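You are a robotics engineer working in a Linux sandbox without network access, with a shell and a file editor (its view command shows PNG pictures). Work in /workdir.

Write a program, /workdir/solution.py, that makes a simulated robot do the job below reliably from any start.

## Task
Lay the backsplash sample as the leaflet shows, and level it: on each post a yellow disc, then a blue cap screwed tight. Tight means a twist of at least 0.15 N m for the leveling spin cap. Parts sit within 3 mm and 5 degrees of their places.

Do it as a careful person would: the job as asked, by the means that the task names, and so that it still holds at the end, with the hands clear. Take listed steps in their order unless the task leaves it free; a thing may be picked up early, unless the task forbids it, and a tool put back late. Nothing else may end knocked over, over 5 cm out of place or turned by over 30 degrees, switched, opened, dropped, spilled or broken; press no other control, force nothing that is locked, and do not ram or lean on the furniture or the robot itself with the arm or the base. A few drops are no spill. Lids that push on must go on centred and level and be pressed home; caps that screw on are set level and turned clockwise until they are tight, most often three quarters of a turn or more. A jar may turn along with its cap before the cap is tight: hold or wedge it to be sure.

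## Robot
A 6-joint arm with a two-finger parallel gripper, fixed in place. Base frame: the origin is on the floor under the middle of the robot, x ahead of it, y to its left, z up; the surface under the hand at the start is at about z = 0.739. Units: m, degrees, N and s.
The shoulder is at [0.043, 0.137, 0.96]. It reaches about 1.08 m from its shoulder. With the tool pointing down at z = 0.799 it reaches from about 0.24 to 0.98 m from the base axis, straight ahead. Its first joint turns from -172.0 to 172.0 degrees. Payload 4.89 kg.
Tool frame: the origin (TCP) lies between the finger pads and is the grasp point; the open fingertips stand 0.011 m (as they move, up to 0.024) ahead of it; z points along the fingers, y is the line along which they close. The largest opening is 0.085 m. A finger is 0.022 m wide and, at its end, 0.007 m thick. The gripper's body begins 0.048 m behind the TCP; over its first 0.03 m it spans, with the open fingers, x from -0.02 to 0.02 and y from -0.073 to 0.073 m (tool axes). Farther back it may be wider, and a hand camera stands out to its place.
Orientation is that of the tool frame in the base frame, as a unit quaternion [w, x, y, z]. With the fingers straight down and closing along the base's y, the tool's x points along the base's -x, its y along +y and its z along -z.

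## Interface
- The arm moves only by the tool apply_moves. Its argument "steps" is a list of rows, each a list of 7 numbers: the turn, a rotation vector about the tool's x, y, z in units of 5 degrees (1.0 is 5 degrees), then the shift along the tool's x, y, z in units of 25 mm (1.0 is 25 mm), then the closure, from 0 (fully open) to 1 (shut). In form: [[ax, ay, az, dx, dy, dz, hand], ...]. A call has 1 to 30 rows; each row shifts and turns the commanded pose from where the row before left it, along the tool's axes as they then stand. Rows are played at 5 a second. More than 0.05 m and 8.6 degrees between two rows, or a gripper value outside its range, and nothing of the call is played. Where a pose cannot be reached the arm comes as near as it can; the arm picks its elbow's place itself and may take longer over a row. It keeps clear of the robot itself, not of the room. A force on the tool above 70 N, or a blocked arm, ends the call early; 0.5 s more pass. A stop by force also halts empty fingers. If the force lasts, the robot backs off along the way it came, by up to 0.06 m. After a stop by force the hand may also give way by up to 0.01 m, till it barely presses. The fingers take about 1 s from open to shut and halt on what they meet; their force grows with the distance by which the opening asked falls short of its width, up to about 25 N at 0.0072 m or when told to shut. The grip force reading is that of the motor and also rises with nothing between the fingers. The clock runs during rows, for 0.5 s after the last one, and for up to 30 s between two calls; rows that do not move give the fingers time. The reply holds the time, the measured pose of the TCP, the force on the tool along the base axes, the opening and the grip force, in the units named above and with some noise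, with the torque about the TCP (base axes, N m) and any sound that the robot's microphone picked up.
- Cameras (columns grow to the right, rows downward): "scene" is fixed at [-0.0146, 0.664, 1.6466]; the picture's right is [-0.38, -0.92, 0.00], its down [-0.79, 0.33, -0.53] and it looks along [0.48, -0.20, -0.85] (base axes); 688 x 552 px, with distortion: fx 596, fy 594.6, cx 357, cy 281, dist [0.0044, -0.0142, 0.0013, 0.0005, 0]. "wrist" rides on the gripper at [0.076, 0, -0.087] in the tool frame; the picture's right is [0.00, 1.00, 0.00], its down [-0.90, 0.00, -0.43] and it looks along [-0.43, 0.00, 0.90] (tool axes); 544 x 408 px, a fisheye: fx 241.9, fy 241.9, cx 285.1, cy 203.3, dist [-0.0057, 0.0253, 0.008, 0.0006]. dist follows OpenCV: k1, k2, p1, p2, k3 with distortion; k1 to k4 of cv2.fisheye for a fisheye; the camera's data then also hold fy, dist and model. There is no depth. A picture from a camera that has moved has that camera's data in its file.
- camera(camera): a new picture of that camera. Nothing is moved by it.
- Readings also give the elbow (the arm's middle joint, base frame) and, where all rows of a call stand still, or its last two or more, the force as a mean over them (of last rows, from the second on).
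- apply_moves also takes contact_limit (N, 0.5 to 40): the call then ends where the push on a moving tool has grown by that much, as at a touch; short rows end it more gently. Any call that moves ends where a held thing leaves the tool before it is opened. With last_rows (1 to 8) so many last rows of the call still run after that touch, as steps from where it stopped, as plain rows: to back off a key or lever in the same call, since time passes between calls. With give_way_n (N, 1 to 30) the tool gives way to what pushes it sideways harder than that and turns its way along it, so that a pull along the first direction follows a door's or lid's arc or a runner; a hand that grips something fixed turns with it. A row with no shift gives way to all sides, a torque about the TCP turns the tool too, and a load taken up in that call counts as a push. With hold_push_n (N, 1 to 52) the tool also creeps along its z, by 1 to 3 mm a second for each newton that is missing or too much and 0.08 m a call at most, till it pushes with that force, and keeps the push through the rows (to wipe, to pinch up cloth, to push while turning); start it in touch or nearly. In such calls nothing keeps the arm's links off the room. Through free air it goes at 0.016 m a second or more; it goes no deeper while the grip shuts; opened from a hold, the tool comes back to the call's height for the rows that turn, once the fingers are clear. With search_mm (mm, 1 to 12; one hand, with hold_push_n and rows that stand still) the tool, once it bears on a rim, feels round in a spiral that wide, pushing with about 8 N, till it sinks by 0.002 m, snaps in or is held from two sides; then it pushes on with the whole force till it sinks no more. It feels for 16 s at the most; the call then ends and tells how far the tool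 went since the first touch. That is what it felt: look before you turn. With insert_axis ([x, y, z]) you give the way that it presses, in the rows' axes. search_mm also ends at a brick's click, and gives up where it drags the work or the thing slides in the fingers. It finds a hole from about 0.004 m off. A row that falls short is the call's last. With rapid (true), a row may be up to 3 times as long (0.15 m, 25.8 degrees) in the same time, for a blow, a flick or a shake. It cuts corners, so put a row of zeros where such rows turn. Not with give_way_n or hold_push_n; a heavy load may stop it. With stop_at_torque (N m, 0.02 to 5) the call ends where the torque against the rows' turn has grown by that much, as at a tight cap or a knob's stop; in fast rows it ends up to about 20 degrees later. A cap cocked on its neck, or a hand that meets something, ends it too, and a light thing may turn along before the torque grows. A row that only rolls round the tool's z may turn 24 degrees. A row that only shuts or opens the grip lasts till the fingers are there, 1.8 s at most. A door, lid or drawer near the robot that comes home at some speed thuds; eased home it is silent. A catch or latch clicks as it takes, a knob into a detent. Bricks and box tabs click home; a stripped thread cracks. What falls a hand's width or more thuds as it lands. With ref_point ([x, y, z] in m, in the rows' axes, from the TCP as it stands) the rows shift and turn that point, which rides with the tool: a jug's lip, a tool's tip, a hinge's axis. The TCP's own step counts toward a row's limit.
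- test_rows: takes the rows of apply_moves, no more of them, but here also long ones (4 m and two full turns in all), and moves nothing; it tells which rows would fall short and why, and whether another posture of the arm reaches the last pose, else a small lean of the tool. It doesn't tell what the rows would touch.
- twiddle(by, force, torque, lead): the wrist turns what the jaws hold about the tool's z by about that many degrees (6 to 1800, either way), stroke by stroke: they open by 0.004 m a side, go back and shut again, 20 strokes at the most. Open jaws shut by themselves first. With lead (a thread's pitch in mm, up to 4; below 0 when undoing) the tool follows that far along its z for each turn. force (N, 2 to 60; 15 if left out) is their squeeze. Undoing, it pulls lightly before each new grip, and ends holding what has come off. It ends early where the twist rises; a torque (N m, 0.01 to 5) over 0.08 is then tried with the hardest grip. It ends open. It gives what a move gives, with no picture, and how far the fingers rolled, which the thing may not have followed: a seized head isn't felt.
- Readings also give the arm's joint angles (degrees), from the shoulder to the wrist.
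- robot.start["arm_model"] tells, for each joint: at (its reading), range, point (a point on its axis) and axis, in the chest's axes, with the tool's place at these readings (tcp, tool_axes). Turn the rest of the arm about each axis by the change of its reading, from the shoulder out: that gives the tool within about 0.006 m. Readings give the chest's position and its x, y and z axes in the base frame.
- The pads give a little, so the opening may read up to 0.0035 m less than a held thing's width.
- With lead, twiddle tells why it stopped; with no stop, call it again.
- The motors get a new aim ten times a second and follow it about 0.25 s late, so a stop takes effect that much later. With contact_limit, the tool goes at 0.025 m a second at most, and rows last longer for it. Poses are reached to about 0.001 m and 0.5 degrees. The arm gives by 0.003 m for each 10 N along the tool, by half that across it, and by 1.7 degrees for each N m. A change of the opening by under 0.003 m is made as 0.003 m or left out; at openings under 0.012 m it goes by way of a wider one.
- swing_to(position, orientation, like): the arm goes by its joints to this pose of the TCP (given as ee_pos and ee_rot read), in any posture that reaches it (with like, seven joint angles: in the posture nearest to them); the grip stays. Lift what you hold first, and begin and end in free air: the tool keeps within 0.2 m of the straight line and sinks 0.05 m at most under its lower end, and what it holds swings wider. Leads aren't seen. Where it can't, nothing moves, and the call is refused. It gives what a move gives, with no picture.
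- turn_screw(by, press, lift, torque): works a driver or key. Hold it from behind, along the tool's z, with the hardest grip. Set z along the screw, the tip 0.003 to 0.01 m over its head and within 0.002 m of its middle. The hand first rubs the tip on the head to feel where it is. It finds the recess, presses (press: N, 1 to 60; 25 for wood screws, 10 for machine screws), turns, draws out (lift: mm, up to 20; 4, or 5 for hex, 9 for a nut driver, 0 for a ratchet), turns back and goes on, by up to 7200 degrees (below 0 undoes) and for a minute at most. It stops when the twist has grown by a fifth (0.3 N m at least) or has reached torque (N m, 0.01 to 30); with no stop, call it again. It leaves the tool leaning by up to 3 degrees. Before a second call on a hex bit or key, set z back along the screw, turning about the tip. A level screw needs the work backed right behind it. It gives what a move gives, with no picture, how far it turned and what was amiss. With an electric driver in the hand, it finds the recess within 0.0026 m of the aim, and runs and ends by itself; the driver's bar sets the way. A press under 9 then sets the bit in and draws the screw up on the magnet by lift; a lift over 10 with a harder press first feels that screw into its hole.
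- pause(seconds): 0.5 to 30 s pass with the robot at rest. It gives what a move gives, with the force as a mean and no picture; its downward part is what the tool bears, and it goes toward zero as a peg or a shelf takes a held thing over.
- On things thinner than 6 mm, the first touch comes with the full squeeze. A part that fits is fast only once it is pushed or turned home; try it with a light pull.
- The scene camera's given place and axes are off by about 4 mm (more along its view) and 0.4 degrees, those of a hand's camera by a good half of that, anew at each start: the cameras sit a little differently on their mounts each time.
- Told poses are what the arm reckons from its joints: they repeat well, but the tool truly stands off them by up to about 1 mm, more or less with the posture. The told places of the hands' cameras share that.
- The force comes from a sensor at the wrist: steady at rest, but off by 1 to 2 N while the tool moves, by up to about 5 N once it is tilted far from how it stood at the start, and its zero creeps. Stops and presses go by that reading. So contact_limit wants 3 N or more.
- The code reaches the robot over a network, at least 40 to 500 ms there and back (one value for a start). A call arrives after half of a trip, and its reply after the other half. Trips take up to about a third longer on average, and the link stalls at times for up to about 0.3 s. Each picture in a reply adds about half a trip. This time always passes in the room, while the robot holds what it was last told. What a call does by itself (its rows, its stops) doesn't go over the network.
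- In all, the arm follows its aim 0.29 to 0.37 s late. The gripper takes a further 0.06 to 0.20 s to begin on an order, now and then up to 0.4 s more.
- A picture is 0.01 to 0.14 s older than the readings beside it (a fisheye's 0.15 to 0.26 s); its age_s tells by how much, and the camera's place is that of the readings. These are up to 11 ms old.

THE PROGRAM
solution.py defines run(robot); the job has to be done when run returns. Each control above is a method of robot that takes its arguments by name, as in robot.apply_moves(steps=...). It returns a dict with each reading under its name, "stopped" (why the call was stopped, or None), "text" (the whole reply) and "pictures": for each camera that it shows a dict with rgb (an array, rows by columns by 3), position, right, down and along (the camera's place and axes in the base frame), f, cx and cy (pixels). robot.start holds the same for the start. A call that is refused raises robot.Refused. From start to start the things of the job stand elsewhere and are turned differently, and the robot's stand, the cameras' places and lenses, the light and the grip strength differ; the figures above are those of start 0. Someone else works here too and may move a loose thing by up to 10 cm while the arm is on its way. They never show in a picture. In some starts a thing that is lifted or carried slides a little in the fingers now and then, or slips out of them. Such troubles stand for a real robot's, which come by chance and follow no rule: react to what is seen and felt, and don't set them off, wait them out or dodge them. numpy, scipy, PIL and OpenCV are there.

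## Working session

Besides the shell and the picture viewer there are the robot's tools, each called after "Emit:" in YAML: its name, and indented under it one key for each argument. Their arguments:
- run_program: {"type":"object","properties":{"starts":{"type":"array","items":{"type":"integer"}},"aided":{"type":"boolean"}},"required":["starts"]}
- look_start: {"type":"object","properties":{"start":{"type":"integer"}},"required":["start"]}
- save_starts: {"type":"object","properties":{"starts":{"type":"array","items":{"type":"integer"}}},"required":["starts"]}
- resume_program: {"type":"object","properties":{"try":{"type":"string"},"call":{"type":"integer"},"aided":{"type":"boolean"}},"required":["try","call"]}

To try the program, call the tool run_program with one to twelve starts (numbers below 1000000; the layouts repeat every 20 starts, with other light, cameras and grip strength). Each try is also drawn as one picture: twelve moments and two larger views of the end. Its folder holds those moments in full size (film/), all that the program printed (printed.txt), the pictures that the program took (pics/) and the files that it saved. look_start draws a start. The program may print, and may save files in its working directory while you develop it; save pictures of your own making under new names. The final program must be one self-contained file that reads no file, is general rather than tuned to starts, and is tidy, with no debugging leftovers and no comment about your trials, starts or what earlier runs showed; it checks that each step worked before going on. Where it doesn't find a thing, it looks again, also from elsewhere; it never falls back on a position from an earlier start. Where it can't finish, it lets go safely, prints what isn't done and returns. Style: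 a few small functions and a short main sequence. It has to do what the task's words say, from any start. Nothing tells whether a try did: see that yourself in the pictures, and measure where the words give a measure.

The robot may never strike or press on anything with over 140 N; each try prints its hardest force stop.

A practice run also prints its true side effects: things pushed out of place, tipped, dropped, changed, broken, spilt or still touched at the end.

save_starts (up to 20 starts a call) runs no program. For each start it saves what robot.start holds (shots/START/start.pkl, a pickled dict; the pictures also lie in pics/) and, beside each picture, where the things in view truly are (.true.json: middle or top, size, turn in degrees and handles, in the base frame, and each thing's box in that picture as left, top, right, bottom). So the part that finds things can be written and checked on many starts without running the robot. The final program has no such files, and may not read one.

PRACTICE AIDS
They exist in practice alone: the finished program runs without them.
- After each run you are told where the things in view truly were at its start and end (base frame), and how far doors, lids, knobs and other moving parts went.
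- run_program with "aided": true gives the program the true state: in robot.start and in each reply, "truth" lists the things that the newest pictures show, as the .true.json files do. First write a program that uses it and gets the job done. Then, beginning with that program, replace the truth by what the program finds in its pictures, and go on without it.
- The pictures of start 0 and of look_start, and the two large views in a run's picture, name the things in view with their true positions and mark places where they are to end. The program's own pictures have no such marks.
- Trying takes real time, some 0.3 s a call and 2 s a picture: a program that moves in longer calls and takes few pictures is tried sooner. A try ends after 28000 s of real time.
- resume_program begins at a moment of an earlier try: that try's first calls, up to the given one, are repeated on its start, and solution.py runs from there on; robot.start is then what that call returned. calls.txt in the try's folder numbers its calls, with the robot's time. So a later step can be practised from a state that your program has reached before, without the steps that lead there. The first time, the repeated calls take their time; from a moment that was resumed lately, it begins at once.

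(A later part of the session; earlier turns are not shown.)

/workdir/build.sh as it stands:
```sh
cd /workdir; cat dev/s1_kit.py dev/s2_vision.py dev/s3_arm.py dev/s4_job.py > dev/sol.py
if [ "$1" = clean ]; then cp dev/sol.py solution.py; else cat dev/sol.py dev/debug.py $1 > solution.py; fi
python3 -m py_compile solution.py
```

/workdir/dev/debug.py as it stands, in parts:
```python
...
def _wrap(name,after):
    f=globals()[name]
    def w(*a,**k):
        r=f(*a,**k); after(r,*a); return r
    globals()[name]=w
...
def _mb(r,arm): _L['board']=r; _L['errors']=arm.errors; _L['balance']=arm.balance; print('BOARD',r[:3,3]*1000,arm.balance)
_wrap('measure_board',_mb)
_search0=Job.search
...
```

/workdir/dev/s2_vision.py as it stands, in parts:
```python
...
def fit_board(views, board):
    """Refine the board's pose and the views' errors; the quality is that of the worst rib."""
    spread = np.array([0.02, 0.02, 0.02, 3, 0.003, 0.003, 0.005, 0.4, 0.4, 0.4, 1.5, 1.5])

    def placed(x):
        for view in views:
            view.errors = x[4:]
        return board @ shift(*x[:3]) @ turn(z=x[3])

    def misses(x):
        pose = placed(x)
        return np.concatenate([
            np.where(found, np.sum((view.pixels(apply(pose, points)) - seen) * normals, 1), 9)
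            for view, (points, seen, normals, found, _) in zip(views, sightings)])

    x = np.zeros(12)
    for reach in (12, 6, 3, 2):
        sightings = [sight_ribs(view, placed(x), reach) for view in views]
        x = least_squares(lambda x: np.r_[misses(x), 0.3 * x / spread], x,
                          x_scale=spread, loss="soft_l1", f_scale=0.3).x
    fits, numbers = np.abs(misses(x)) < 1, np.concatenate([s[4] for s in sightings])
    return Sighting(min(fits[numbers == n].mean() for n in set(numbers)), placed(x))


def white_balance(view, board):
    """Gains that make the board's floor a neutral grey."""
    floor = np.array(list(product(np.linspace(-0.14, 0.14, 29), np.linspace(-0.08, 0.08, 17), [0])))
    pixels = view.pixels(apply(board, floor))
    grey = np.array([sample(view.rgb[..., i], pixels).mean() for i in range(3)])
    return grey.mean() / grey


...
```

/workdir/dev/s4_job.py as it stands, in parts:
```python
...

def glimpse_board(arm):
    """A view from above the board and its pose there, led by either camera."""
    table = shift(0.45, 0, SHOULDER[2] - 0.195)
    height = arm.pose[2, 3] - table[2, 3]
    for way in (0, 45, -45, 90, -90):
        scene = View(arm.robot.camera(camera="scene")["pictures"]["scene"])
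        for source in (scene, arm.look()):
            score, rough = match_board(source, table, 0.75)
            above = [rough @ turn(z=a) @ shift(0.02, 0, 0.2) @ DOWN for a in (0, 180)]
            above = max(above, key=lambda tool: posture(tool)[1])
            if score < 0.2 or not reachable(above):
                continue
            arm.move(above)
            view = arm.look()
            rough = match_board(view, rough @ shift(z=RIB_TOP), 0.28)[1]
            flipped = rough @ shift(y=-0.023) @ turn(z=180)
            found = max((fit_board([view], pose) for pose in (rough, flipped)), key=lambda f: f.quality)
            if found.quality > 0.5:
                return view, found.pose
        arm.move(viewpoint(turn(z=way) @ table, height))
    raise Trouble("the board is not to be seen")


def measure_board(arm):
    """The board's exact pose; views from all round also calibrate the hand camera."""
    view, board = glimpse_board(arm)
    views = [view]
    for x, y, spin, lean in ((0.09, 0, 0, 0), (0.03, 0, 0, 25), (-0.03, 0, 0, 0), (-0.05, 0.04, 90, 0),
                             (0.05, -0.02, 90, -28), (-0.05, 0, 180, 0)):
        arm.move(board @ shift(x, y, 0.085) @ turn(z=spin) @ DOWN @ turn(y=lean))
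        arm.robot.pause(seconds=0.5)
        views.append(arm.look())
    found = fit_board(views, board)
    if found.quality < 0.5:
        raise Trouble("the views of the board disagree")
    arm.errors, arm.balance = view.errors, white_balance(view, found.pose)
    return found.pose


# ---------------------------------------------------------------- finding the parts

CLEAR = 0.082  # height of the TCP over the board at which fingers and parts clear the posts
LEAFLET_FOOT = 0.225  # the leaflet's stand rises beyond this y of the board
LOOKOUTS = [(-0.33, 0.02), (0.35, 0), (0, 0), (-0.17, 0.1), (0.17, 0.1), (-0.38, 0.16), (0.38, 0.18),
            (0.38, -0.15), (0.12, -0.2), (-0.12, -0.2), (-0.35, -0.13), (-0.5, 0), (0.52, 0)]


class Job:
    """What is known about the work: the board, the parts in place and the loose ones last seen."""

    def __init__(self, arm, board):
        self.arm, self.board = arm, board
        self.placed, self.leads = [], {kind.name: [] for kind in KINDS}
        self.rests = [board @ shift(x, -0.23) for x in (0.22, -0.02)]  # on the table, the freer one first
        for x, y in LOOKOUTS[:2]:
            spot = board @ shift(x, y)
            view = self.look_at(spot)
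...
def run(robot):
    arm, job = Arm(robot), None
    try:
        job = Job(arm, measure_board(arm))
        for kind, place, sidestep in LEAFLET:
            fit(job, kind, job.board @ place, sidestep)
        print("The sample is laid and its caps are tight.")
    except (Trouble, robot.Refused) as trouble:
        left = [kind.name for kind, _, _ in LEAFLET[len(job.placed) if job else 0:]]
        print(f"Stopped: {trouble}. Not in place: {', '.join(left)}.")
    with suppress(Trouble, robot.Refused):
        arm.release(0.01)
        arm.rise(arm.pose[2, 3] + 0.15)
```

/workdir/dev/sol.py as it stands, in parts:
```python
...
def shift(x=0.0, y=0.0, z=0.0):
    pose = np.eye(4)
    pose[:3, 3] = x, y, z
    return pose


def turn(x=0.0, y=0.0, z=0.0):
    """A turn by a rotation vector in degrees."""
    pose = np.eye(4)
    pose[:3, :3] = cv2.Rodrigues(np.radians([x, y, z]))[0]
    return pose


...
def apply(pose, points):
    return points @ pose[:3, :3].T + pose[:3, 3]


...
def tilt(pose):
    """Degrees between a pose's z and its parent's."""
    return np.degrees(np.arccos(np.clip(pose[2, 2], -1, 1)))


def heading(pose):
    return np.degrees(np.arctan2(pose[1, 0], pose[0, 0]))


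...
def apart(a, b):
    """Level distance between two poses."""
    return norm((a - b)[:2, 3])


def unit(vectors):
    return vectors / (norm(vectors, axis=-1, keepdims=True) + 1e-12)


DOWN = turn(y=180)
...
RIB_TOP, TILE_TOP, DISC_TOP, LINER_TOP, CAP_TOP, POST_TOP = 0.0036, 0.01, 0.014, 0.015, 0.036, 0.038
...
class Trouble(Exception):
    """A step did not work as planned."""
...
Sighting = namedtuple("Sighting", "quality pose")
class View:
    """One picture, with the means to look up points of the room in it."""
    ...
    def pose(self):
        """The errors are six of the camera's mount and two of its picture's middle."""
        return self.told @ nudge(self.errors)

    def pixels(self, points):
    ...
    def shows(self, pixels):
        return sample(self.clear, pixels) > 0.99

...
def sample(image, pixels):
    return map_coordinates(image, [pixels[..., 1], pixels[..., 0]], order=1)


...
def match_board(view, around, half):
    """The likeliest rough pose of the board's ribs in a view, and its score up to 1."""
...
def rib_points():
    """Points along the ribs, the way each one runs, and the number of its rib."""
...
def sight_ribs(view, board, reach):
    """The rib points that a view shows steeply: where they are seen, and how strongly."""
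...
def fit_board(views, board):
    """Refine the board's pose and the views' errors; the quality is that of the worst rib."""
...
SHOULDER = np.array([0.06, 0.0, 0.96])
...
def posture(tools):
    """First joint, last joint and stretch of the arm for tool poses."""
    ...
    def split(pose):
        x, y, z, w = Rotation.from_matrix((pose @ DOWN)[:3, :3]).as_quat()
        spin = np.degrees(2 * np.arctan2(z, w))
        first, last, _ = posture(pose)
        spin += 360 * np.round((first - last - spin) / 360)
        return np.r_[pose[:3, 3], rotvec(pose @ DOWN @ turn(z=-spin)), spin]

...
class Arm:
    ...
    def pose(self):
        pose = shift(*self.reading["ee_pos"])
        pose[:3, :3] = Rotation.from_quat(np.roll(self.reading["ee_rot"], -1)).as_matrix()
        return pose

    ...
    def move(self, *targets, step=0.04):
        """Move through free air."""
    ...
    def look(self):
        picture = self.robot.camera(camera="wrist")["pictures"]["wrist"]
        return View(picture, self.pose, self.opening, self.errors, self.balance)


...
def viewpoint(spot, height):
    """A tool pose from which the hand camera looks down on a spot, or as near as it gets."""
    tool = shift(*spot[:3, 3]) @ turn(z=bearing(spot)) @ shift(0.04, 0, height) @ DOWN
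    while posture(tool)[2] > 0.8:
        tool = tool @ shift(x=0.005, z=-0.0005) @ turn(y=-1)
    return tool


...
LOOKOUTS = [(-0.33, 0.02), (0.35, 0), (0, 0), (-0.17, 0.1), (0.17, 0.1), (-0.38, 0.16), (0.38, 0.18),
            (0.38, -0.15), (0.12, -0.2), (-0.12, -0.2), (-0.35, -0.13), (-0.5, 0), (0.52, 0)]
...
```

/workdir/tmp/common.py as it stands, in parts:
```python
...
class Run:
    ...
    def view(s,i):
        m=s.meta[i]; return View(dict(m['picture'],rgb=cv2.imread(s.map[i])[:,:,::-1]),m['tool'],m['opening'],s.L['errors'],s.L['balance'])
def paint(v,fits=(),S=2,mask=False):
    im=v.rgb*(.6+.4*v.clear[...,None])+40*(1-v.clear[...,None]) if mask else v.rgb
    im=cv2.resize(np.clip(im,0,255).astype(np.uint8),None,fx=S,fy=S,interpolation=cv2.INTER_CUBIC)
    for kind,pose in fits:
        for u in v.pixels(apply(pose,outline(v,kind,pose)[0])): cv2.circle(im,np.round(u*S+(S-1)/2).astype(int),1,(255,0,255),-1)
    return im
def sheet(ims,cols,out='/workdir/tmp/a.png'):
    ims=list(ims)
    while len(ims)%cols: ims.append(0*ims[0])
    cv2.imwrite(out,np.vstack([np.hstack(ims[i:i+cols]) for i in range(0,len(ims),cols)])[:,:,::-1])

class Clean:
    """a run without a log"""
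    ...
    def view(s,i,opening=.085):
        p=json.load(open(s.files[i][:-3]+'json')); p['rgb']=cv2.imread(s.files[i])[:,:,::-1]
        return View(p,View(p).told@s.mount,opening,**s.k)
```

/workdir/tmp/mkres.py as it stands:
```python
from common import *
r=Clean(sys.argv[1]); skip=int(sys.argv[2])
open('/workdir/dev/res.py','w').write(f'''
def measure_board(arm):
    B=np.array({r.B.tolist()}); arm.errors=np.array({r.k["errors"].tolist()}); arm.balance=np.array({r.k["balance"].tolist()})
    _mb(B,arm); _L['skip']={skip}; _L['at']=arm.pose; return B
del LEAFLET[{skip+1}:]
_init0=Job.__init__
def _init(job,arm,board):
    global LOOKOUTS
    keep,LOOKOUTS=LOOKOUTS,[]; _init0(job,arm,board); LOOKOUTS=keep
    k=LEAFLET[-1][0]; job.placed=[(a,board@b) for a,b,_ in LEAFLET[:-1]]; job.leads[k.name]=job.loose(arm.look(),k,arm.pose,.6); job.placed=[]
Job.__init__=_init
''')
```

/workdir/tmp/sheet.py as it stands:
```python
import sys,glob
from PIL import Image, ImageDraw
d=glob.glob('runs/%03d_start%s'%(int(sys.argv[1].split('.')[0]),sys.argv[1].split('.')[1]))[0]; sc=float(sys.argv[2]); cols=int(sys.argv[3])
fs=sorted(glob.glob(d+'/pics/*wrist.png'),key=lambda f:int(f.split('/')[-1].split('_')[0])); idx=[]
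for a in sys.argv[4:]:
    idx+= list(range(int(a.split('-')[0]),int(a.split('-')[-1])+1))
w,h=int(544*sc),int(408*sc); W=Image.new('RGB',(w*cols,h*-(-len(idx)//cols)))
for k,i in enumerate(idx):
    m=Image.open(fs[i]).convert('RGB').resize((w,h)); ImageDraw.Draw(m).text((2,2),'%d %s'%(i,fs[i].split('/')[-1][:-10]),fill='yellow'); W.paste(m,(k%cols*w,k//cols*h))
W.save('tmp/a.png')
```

```bash
cd /workdir && tail -9 runs/027_start124/calls.txt; tail -n +22 runs/021_start104/calls.txt | head -6; cd tmp && cat > t10.py <<'E'
from common import *
for n in ('27.124','21.104'):
    r=Clean(n); print(n,'q',r.q,r.B[:3,3],heading(r.B),len(r.files))
    a,b=[viewpoint(r.B@shift(x,y),.17) for x,y in LOOKOUTS[:2]]
    for i in range(8,min(11,len(r.files))): t=r.view(i).tool; print('view',i,t[:3,3]*1000,np.array(posture(t)))
    for t in (a,b): print('aim',t[:3,3]*1000,np.array(posture(t))*[1,1,1000],tilt(t@DOWN))
E
python3 t10.py; cd ..; cat > solution.py <<'E'
def run(robot):
    print(robot.start["text"][:900])
E
```

```text
21 50.1 s camera
22 58.2 s apply_moves
23 58.4 s camera
24 58.8 s camera
25 65.7 s apply_moves
26 65.9 s camera
27 75.1 s apply_moves
28 76.8 s apply_moves
29 79.4 s apply_moves
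22 38.1 s camera
23 42.0 s apply_moves
24 42.5 s camera
25 53.9 s apply_moves
26 54.5 s camera
27 68.0 s apply_moves
27.124 q 0.0 [0.63 0.39 0.71] -50.661860352527974 12
view 8 [ 343.28 -349.49  998.71] [-67.4  -16.4    0.43]
view 9 [595.43 387.8  960.78] [24.83 73.02  0.6 ]
view 10 [  -5.72  487.29 1000.49] [ 82.71 -14.98   0.47]
aim [459.74 692.58 884.15] [ 50.87  -9.14 709.25] 0.0
aim [894.89 125.27 884.15] [ -0.12  -8.65 753.18] 0.0
21.104 q 0.964824120603015 [0.6  0.43 0.77] -48.52770655580012 77
view 8 [568.11 463.48 856.48] [ 31.64 -99.73   0.59]
view 9 [417.19 725.1  943.23] [54.69 -9.08  0.74]
view 10 [873.93 174.74 943.12] [ 3.3  -8.96  0.76]
aim [417.31 725.19 942.9 ] [ 54.73  -9.04 733.72] 0.0
aim [874.08 174.97 942.9 ] [  3.36  -8.77 757.11] 0.0
```

View /workdir/runs/027_start124/film.png

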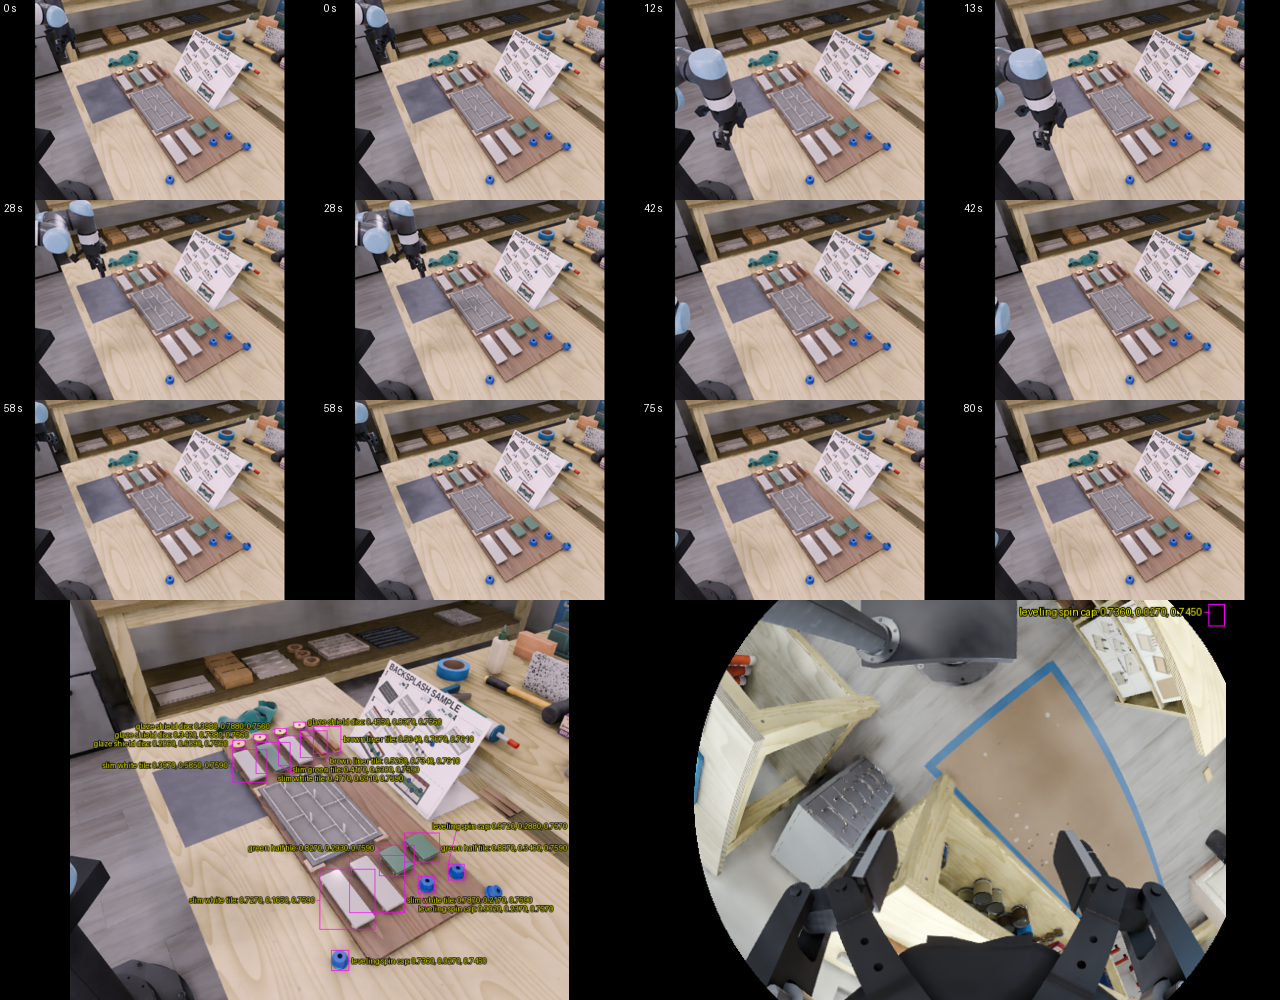

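```bash
cd /workdir && sh build.sh clean; cd tmp && cat > t11.py <<'E'
from common import *
r=Clean('27.124'); r.k={}; ims=[]
B0=Clean('21.104').B; print('ref',B0[:3,3],heading(B0))
table=shift(.45,0,.765)
for f in sorted(glob.glob(r.dir+'/pics/*_scene.png')):
    p=json.load(open(f[:-3]+'json')); p['rgb']=cv2.imread(f)[:,:,::-1]; s,b=match_board(View(p),table,.75); print(f[-14:],'%.2f'%s,b[:3,3],'%.0f'%heading(b))
for i in range(len(r.files)):
    v=r.view(i); s,b=match_board(v,table,.75); print(i,r.files[i][-14:],v.tool[:3,3],'%.2f'%s,b[:3,3]*1000,'%.0f'%heading(b))
    if apart(v.tool,B0)<.1:
        b=match_board(v,b@shift(z=RIB_TOP),.28)[1]
        for p in (b,b@shift(y=-.023)@turn(z=180)):
            f=fit_board([v],p); print('    fit %.2f'%f.quality,f.pose[:3,3]*1000,'%.1f'%heading(f.pose))
            if len(ims)<2:
                im=paint(v)
                for u in v.pixels(apply(f.pose,rib_points()[0])): cv2.circle(im,np.round(u*2+.5).astype(int),1,(255,0,255),-1)
                ims.append(im)
sheet(ims,2)
E
python3 t11.py
```

```text
ref [0.6  0.43 0.77] -48.52770655580012
/000_scene.png 0.42 [0.6  0.42 0.76] -48
/001_scene.png 0.42 [0.6  0.42 0.76] -48
/008_scene.png 0.42 [0.6  0.42 0.76] -48
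/017_scene.png 0.42 [0.6  0.42 0.76] -48
/024_scene.png 0.42 [0.58 0.4  0.76] 132
/031_scene.png 0.42 [0.6  0.42 0.76] -48
0 /000_wrist.png [0.12 0.49 1.  ] 0.14 [575.  412.5 761.4] 132
1 /002_wrist.png [0.12 0.49 1.  ] 0.14 [575.  412.5 761.4] 132
2 /005_wrist.png [0.61 0.4  0.96] 0.27 [600.  432.5 761.4] -48
    fit 0.00 [627.58 403.67 771.22] -48.9
    fit 0.00 [609.41 385.75 770.99] 131.1
3 /009_wrist.png [0.49 0.   1.  ] 0.24 [600.  422.5 761.4] -48
4 /012_wrist.png [0.61 0.4  0.96] 0.27 [602.5 430.  761.4] -48
    fit 0.00 [621.93 408.72 769.  ] -48.9
    fit 0.00 [607.3  388.31 770.15] 131.1
5 /014_wrist.png [0.61 0.41 0.96] 0.27 [600.  432.5 761.4] -48
    fit 0.00 [625.07 406.61 770.32] -48.9
    fit 0.00 [607.84 385.85 771.25] 131.1
6 /018_wrist.png [0.34 0.35 1.  ] 0.20 [580.  407.5 761.4] 132
7 /021_wrist.png [0.61 0.4  0.96] 0.27 [602.5 430.  761.4] -48
    fit 0.00 [624.1  406.94 770.08] -48.9
    fit 0.00 [608.1  386.21 770.78] 131.1
8 /025_wrist.png [ 0.34 -0.35  1.  ] 0.11 [ -32.5 -525.   761.4] -142
9 /028_wrist.png [0.6  0.39 0.96] 0.26 [602.5 430.  761.4] -48
    fit 0.99 [602.95 430.77 757.14] -48.9
    fit 0.00 [608.79 388.99 770.8 ] 131.0
10 /032_wrist.png [-0.01  0.49  1.  ] 0.09 [522.5 590.  761.4] -50
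11 /035_wrist.png [0.61 0.4  0.96] 0.26 [600.  432.5 761.4] -48
    fit 0.00 [627.79 404.04 771.02] -48.9
    fit 0.00 [607.74 387.17 770.34] 131.0
```

View /workdir/tmp/a.png

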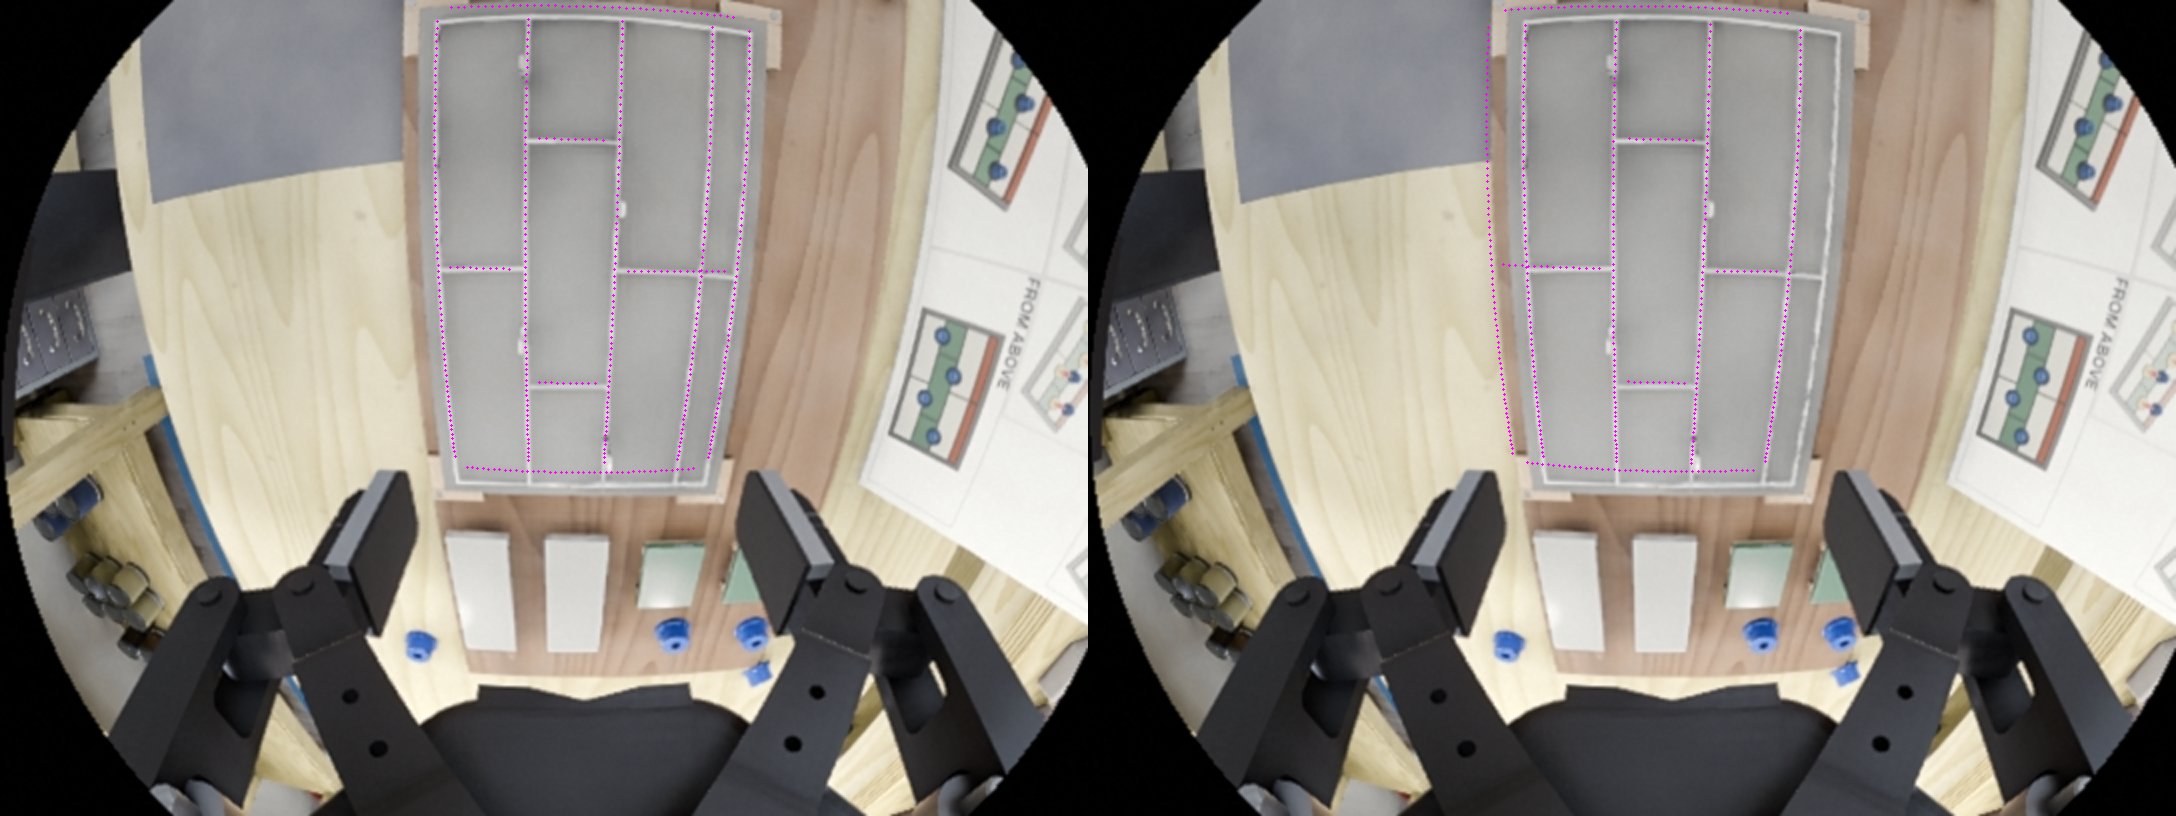

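```bash
cd /workdir/tmp && cat > ev8.py <<'E'
from common import *
from multiprocessing import Pool
import sol
v=Run('20.10').view(0); MOUNT=inv(v.told)@v.tool
def load(f):
    p=json.load(open(f[:-3]+'json')); p['rgb']=cv2.imread(f)[:,:,::-1]
    return View(p,View(p).told@MOUNT,.085)
def fb(views,board,plan,verbose=False):
    spread = np.array([0.02, 0.02, 0.02, 3, 0.003, 0.003, 0.005, 0.4, 0.4, 0.4, 1.5, 1.5])
    def placed(x):
        for view in views: view.errors = x[4:]
        return board @ shift(*x[:3]) @ turn(z=x[3])
    def misses(x):
        pose = placed(x)
        return np.concatenate([np.where(found, np.sum((view.pixels(apply(pose, points)) - seen) * normals, 1), 9) for view, (points, seen, normals, found, _) in zip(views, sightings)])
    x = np.zeros(12)
    for reach,w in plan:
        sightings = [sight_ribs(view, placed(x), reach) for view in views]
        W=np.r_[[.3]*4,[w]*8]
        x = least_squares(lambda x: np.r_[misses(x), W * x / spread], x, x_scale=spread, loss="soft_l1", f_scale=0.3).x
        if verbose: print(reach,x/spread)
    fits, numbers = np.abs(misses(x)) < 1, np.concatenate([s[4] for s in sightings])
    return Sighting(min(fits[numbers == n].mean() for n in set(numbers)), placed(x))
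PLANS=dict(old=[(12,.3),(6,.3),(3,.3),(2,.3)],stiff=[(12,100),(6,100),(5,.3),(3,.3),(2,.3)],near=[(6,100),(5,.3),(3,.3),(2,.3)])
def one(d):
    F=sorted(glob.glob(d+'/pics/*_wrist.png'),key=lambda f:int(f.split('/')[-1].split('_')[0]))
    v=load(F[2]); out={}
    for dz in (0,-.015,.015):
        v.errors=np.zeros(8); r=match_board(v,shift(*v.tool[:2,3],.765+dz),.28)[1]
        for n,p in PLANS.items():
            f=max((fb([v],q,p) for q in (r,r@shift(y=-.023)@turn(z=180))),key=lambda f:f.quality); out[n,dz]=f
    if len(F)>14:
        vs=[v]+[load(f) for f in F[3:9]]
        for n,p in PLANS.items(): out[n,'all']=fb(vs,out[n,0].pose,p)
    return d.split('/')[-1],out
if __name__=='__main__':
    F=sorted(glob.glob('/workdir/runs/027_start124/pics/*_wrist.png')); v=load(F[2]); fb([v],match_board(v,shift(*v.tool[:2,3],.765),.28)[1],PLANS['old'],True)
    D=[d for r in ('020','021','022','023','027') for d in sorted(glob.glob('/workdir/runs/%s_*'%r))]
    with Pool(2) as p: R=p.map(one,D,1)
    for k in R[0][1]:
        Q=[(o[k].quality,n) for n,o in R if k in o]; print(k,len(Q),'mean %.2f'%np.mean([q for q,_ in Q]),'fails',sum(q<=.5 for q,_ in Q),['%s=%.2f'%(n[4:],q) for q,n in sorted(Q)[:4]])
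    for n in ('stiff','near'): print(n,'max change mm',max(norm((o[n,'all'].pose-o['old','all'].pose)[:3,3]) for _,o in R if (n,'all') in o)*1000)
E
time OMP_NUM_THREADS=1 OPENBLAS_NUM_THREADS=1 python3 ev8.py
```

```text
12 [  1.99   0.11   0.54  -0.29  -0.02  -0.15   0.01  39.42   0.77   0.16   0.36 -68.19]
6 [  1.88   0.04   0.48  -0.31  -0.01  -0.15   0.    36.78   0.3    0.05   0.69 -63.55]
3 [  1.87   0.08   0.49  -0.3   -0.01  -0.15   0.01  36.78   1.37   0.23   1.36 -63.64]
2 [  1.86   0.08   0.49  -0.3   -0.01  -0.15   0.    36.7    1.5    0.24   1.52 -63.47]
('old', 0) 46 mean 0.75 fails 10 ['start14=0.00', 'start102=0.00', 'start35=0.00', 'start122=0.00']
('stiff', 0) 46 mean 0.91 fails 2 ['start109=0.00', 'start121=0.25', 'start123=0.62', 'start111=0.70']
('near', 0) 46 mean 0.88 fails 3 ['start109=0.00', 'start118=0.00', 'start121=0.26', 'start123=0.62']
('old', -0.015) 46 mean 0.45 fails 23 ['start13=0.00', 'start15=0.00', 'start101=0.00', 'start104=0.00']
('stiff', -0.015) 46 mean 0.51 fails 21 ['start13=0.00', 'start15=0.00', 'start101=0.00', 'start104=0.00']
('near', -0.015) 46 mean 0.47 fails 23 ['start10=0.00', 'start13=0.00', 'start15=0.00', 'start101=0.00']
('old', 0.015) 46 mean 0.55 fails 19 ['start14=0.00', 'start100=0.00', 'start102=0.00', 'start103=0.00']
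('stiff', 0.015) 46 mean 0.82 fails 6 ['start100=0.00', 'start106=0.00', 'start109=0.00', 'start126=0.00']
('near', 0.015) 46 mean 0.72 fails 11 ['start17=0.00', 'start100=0.00', 'start106=0.00', 'start31=0.00']
('old', 'all') 45 mean 0.81 fails 7 ['start14=0.00', 'start15=0.00', 'start102=0.00', 'start109=0.00']
('stiff', 'all') 45 mean 0.95 fails 1 ['start121=0.05', 'start103=0.87', 'start123=0.93', 'start133=0.95']
('near', 'all') 45 mean 0.90 fails 3 ['start109=0.04', 'start121=0.05', 'start118=0.12', 'start106=0.74']
stiff max change mm 61.28961859892726
near max change mm 61.28964500688662
real	1m59.007s
user	3m51.800s
sys	0m0.621s
```

```bash
cd /workdir && python3 - <<'E'
p='dev/s2_vision.py'; s=open(p).read()
old='''        x = least_squares(lambda x: np.r_[misses(x), 0.3 * x / spread], x,
                          x_scale=spread, loss="soft_l1", f_scale=0.3).x
'''
new='''        x = least_squares(lambda x: np.r_[misses(x), 0.3 * x / spread], x, bounds=(-4 * spread, 4 * spread),
                          x_scale=spread, loss="soft_l1", f_scale=0.3).x
'''
assert old in s; s=s.replace(old,new)
old='''def white_balance(view, board):'''
new='''def sight_board(view, rough):
    """The best fit of the board near a rough pose, whose height and way round are in doubt."""
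    heights = np.linspace(-0.032, 0.032, 9) + RIB_TOP
    matches = [match_board(view, rough @ shift(z=z), 0.28)[1] for z in heights]
    ways = shift(), shift(y=-0.023) @ turn(z=180)
    return max((fit_board([view], match @ way) for match, way in product(matches, ways)),
               key=lambda found: found.quality)


def white_balance(view, board):'''
s=s.replace(old,new); open(p,'w').write(s)

p='dev/s4_job.py'; s=open(p).read()
a=s.index('def glimpse_board(arm):'); b=s.index('    views = [view]\n')
s=s[:a]+'''def glimpse_board(arm, source, table):
    """A view from above the board and its pose there, led by a view from farther off."""
    score, rough = match_board(source, table, 0.75)
    if score < 0.2:
        raise Trouble("nothing looks like the board")
    above = [rough @ turn(z=spin) @ shift(0.02, 0, 0.2) @ DOWN for spin in (0, 180)]
    arm.move(max(above, key=lambda tool: posture(tool)[1]))
    view = arm.look()
    found = sight_board(view, rough)
    if found.quality < 0.5:
        raise Trouble("the board is not where it seemed to be")
    return view, found.pose


def measure_board(arm, view, board):
    """The board's exact pose; views from all round also calibrate the hand camera."""
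'''+s[b:]
old='''    return found.pose


# ---------------------------------------------------------------- finding the parts
'''
new='''    return found.pose


def find_board(arm):
    """The board's pose, sought with either camera and from several sides."""
    table = shift(0.45, 0, SHOULDER[2] - 0.195)
    height = arm.pose[2, 3] - table[2, 3]
    for way in (0, 40, 70, 20, -20, -50, 0):
        scene = View(arm.robot.camera(camera="scene")["pictures"]["scene"])
        for source in (scene, arm.look()):
            try:
                return measure_board(arm, *glimpse_board(arm, source, table))
            except Trouble as trouble:
                print(f"Looking again: {trouble}")
        arm.move(viewpoint(turn(z=way) @ table, height))
    raise Trouble("the board is not to be seen")


# ---------------------------------------------------------------- finding the parts
'''
assert old in s; s=s.replace(old,new).replace('job = Job(arm, measure_board(arm))','job = Job(arm, find_board(arm))')
open(p,'w').write(s)
p='dev/debug.py'; s=open(p).read(); s=s.replace("_wrap('measure_board',_mb)","_wrap('find_board',_mb)"); open(p,'w').write(s)
p='tmp/mkres.py'; s=open(p).read(); s=s.replace("def measure_board(arm)","def find_board(arm)"); open(p,'w').write(s)
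E
sh build.sh clean; cd tmp; cat > ev9.py <<'E'
from ev8 import *
def one(d):
    F=sorted(glob.glob(d+'/pics/*_wrist.png'),key=lambda f:int(f.split('/')[-1].split('_')[0]))
    f=sorted(glob.glob(d+'/pics/*_scene.png'))[1]; p=json.load(open(f[:-3]+'json')); p['rgb']=cv2.imread(f)[:,:,::-1]
    sc,rough=match_board(View(p),shift(.45,0,.765),.75)
    v=load(F[2]); t=time.process_time(); s=sight_board(v,rough); t=time.process_time()-t
    q2=min(sight_board(v,rough@shift(z=z)).quality for z in (-.013,.013))
    k=[i for i in range(3,min(len(F),14)) if load(F[i]).tool[2,3]<.88][:6]
    if len(k)<6: return d[-12:],sc,s.quality,q2,t,s.pose[2,3]
    vs=[v]+[load(F[i]) for i in k]; o=fb(vs,s.pose,PLANS['old']); n=fit_board(vs,s.pose)
    return d[-12:],sc,s.quality,q2,t,s.pose[2,3],k[0],o.quality,n.quality,norm((o.pose-n.pose)[:3,3])*1000,np.abs(v.errors/[0.003, 0.003, 0.005, 0.4, 0.4, 0.4, 1.5, 1.5]).max()
if __name__=='__main__':
    D=[d for r in ('020','021','022','023','027') for d in sorted(glob.glob('/workdir/runs/%s_*'%r))]
    with Pool(2) as p: R=p.map(one,D,1)
    for j,name in enumerate('scene single single_dz cpu z first_low old_all new_all change_mm max_sigma'.split(),1):
        X=sorted((r[j],r[0]) for r in R if len(r)>j); print(name,len(X),' '.join('%s=%.3f'%(n[-3:],x) for x,n in X[:3]+X[-4:]))
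E
time OMP_NUM_THREADS=1 OPENBLAS_NUM_THREADS=1 python3 ev9.py
```

```text
Still running in the background as job /tmp/bash_jobs.1000/e29fdc9b8daf (pid 9148).
```

```bash
cat /tmp/bash_jobs.1000/e29fdc9b8daf/stdout /tmp/bash_jobs.1000/e29fdc9b8daf/stderr; cd /workdir/tmp; cat > t12.py <<'E'
from ev8 import *
d='/workdir/runs/027_start129'
F=sorted(glob.glob(d+'/pics/*_wrist.png'),key=lambda f:int(f.split('/')[-1].split('_')[0]))
L=[l.split() for l in open(d+'/calls.txt')]; cams=[int(l[0]) for l in L if l[3]=='camera']; off=len(cams)-len(F)
for i in range(36,52):
    t=load(F[i]).tool; print(i,cams[i+off],t[:3,3]*1000,np.array(posture(t))*[1,1,1000],'%.0f'%tilt(t@DOWN))
E
python3 t12.py; cd ..; python3 tmp/sheet.py 27.129 .55 6 37-48
```

```text
scene 46 107=0.277 t13=0.299 t35=0.321 t15=0.481 119=0.483 102=0.516 t41=0.532
single 46 121=0.600 123=0.625 t13=0.750 112=0.986 120=0.986 127=0.986 128=0.986
single_dz 46 128=0.048 130=0.575 123=0.625 108=0.986 112=0.986 120=0.986 127=0.986
cpu 46 103=7.010 t10=7.073 102=7.100 115=8.057 118=8.166 t31=8.181 119=8.238
z 46 128=0.751 123=0.751 130=0.753 120=0.772 108=0.772 121=0.773 118=0.777
first_low 45 t10=3.000 t13=3.000 t17=3.000 132=4.000 133=4.000 102=6.000 t15=7.000
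old_all 45 103=0.866 123=0.927 121=0.951 112=0.982 129=0.983 t10=0.985 115=0.985
new_all 45 103=0.866 123=0.927 121=0.951 112=0.982 129=0.983 t10=0.985 115=0.985
change_mm 45 t35=0.000 130=0.000 107=0.000 131=0.000 t15=0.000 t31=0.000 128=0.000
max_sigma 45 125=0.529 t39=0.548 122=0.554 112=1.409 128=1.482 109=1.547 113=1.668

real	9m50.106s
user	19m27.651s
sys	0m0.660s
36 196 [500.01 825.38 854.88] [ 51.23 101.67 804.33] 13
37 204 [550.39 183.94 942.24] [  6.71 -13.42 466.17] 0
38 206 [506.66 177.27 831.43] [  6.44  54.35 381.7 ] 0
39 208 [460.19 158.49 851.52] [  4.5   52.42 338.66] 0
40 211 [485.77 153.58 815.97] [-18.88  35.7  197.48] 44
41 215 [488.79 154.75 943.26] [  3.7  -16.19 405.79] 0
42 217 [506.18 177.27 828.66] [  6.31  54.46 379.52] 0
43 219 [459.96 158.69 848.49] [  4.46  52.59 337.22] 0
44 226 [506.3  178.47 854.77] [  6.47  54.6  388.49] 0
45 229 [647.67 486.72 822.48] [ 30.03  79.24 659.86] 0
46 241 [221.2  752.28 838.21] [ 68.34  23.44 670.57] 0
47 248 [221.07 752.77 854.47] [ 68.36  23.46 673.53] 0
48 250 [433.02 552.45 855.16] [ 45.03   4.09 570.98] 0
49 255 [434.09 552.9  855.  ] [ 44.98   3.55 571.75] 0
50 257 [276.79 800.89 839.04] [ 66.05  36.06 729.07] 0
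51 264 [276.5  802.   854.88] [ 66.07  36.08 735.22] 0
```

View /workdir/tmp/a.png

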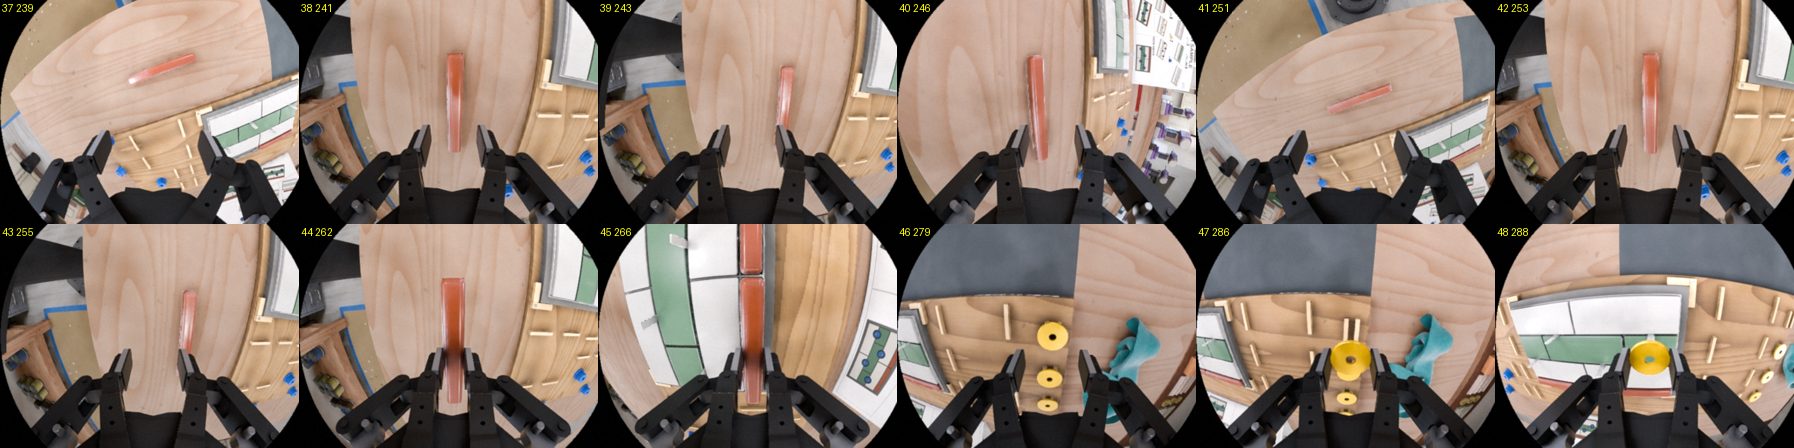

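```bash
cd /workdir/tmp; cat > t13.py <<'E'
from ev8 import *
ims=[]
for d in ('023_start121','027_start123','027_start128','027_start130','027_start124'):
    d='/workdir/runs/'+d
    F=sorted(glob.glob(d+'/pics/*_wrist.png'),key=lambda f:int(f.split('/')[-1].split('_')[0]))
    f=sorted(glob.glob(d+'/pics/*_scene.png'))[1]; p=json.load(open(f[:-3]+'json')); p['rgb']=cv2.imread(f)[:,:,::-1]
    sc,rough=match_board(View(p),shift(.45,0,.765),.75); v=load(F[2]); out=[]; best=None
    for z in np.linspace(-.032,.032,9)+RIB_TOP:
        s,m=match_board(v,rough@shift(z=z),.28); Q=[]
        for w in (shift(), shift(y=-0.023) @ turn(z=180)):
            q=fit_board([v],m@w); Q.append(q.quality)
            if not best or q.quality>best[0].quality: best=q,v.errors.copy()
        v.errors=np.zeros(8); out.append('%.2f:%.2f/%.2f'%(s,*Q))
    print(d[-3:],' '.join(out)); q,v.errors=best
    pts,seen,n,found,num=sight_ribs(v,q.pose,2); miss=np.sum((v.pixels(apply(q.pose,pts))-seen)*n,1); ok=found&(abs(miss)<1)
    print('   ',{int(k):'%d/%d'%(ok[num==k].sum(),(num==k).sum()) for k in set(num)})
E
python3 t13.py
```

```text
121 0.13:0.00/0.00 0.13:0.00/0.00 0.10:0.00/0.26 0.11:0.00/0.00 0.18:0.60/0.21 0.28:0.60/0.21 0.34:0.60/0.18 0.25:0.60/0.18 0.16:0.60/0.18
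    {0: '73/73', 1: '73/73', 2: '72/73', 3: '73/73', 4: '73/73', 5: '14/19', 7: '10/10', 8: '10/10', 9: '10/10', 10: '16/16'}
123 0.13:0.62/0.40 0.18:0.62/0.40 0.28:0.62/0.40 0.37:0.62/0.40 0.32:0.62/0.40 0.23:0.62/0.40 0.13:0.62/0.40 0.11:0.00/0.00 0.11:0.62/0.40
    {0: '73/73', 1: '71/73', 2: '73/73', 3: '73/73', 4: '73/73', 5: '42/42', 7: '10/10', 8: '10/10', 9: '10/10', 10: '10/16'}
128 0.11:0.00/0.00 0.17:0.99/0.49 0.25:0.99/0.49 0.30:0.99/0.49 0.22:0.99/0.49 0.17:0.99/0.00 0.13:0.99/0.00 0.09:0.99/0.00 0.08:0.04/0.08
    {0: '73/73', 1: '72/73', 2: '73/73', 3: '73/73', 4: '73/73', 5: '42/42', 7: '10/10', 8: '10/10', 9: '10/10', 10: '16/16'}
130 0.11:0.00/0.00 0.14:0.96/0.58 0.22:0.96/0.58 0.31:0.96/0.58 0.26:0.96/0.58 0.20:0.96/0.58 0.13:0.96/0.00 0.10:0.00/0.00 0.10:0.00/0.00
    {0: '73/73', 1: '70/73', 2: '72/73', 3: '73/73', 4: '73/73', 5: '42/42', 7: '10/10', 8: '10/10', 9: '10/10', 10: '16/16'}
124 0.09:0.00/0.00 0.11:0.92/0.71 0.18:0.92/0.71 0.25:0.92/0.71 0.27:0.92/0.71 0.19:0.92/0.71 0.12:0.92/0.71 0.09:0.00/0.00 0.08:0.00/0.00
    {0: '73/73', 1: '71/73', 2: '67/73', 3: '73/73', 4: '73/73', 5: '42/42', 7: '10/10', 8: '10/10', 9: '10/10', 10: '16/16'}
```

```bash
cd /workdir/tmp; cat > t14.py <<'E'
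from ev8 import *
def ridge(view,board):
    points, ways, numbers = rib_points()
    pixels = view.pixels(apply(board, points))
    normals = unit(view.pixels(apply(board, points + 0.001 * ways)) - pixels) @ [[0, 1], [-1, 0]]
    rays = (inv(board) @ view.pose)[:3, 3] - points
    steep = np.abs(np.cross(rays, ways)[:, 2]) < 0.65 * rays[:, 2]
    side=np.cross(ways,[0,0,.004]); g=np.log(view.smooth.mean(2)+20); g0=np.log(view.rgb.mean(2)+20)
    c=sample(g0,pixels); l,r=(sample(g,view.pixels(apply(board,points+s*side))) for s in (1,-1))
    use = steep & view.shows(pixels)
    return (c-np.maximum(l,r))[use],np.abs(l-r)[use],numbers[use]
def one(d):
    F=sorted(glob.glob(d+'/pics/*_wrist.png'),key=lambda f:int(f.split('/')[-1].split('_')[0]))
    f=sorted(glob.glob(d+'/pics/*_scene.png'))[1]; p=json.load(open(f[:-3]+'json')); p['rgb']=cv2.imread(f)[:,:,::-1]
    sc,rough=match_board(View(p),shift(.45,0,.765),.75); v=load(F[2])
    M=sorted((match_board(v,rough@shift(z=z),.28) for z in np.linspace(-.032,.032,9)+RIB_TOP),key=lambda m:-m[0]); out=[d[-3:],M[0][0],np.cos(np.radians(heading(M[0][1])+60))>0]
    for w in (shift(), shift(y=-0.023) @ turn(z=180)):
        q=fit_board([v],M[0][1]@w); a,b,n=ridge(v,q.pose); out+=[q.quality,np.median(a[n==4]),np.mean((a>.02)[n==4]),min(np.mean((a>.02)[n==k]) for k in set(n))]
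    return out
D=[d for r in ('020','021','022','023','027') for d in sorted(glob.glob('/workdir/runs/%s_*'%r))]
with Pool(2) as p: R=p.map(one,D,1)
for j,name in enumerate('score rightway q ridge share worst fq fridge fshare fworst'.split(),1):
    X=sorted((r[j],r[0]) for r in R); print(name,' '.join('%s=%.2f'%(n,x) for x,n in X[:4]+X[-4:]))
E
time OMP_NUM_THREADS=1 OPENBLAS_NUM_THREADS=1 python3 t14.py
```

```text
score 107=0.26 124=0.27 t31=0.27 118=0.27 114=0.37 123=0.37 t15=0.37 102=0.40
rightway 100=1.00 101=1.00 102=1.00 103=1.00 t35=1.00 t36=1.00 t39=1.00 t41=1.00
q 121=0.60 123=0.62 109=0.67 t13=0.75 112=0.99 120=0.99 127=0.99 128=0.99
ridge 108=0.21 124=0.21 122=0.23 t39=0.23 121=0.40 109=0.40 113=0.41 105=0.42
share t31=0.96 106=0.98 100=0.99 123=0.99 t35=1.00 t36=1.00 t39=1.00 t41=1.00
worst 123=0.69 129=0.89 102=0.90 125=0.90 t35=0.96 112=0.97 126=0.97 t14=0.97
fq 108=0.00 t13=0.00 117=0.01 116=0.03 t14=0.70 t35=0.70 124=0.71 t32=0.74
fridge 132=-0.05 t10=-0.05 t14=-0.05 t35=-0.05 100=-0.02 122=-0.02 120=-0.02 128=-0.02
fshare 127=0.00 130=0.01 108=0.02 111=0.03 128=0.07 129=0.07 131=0.07 114=0.08
fworst 118=0.00 127=0.00 130=0.01 108=0.02 128=0.07 129=0.07 131=0.07 114=0.08
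real	2m54.925s
user	5m44.719s
sys	0m1.186s
```

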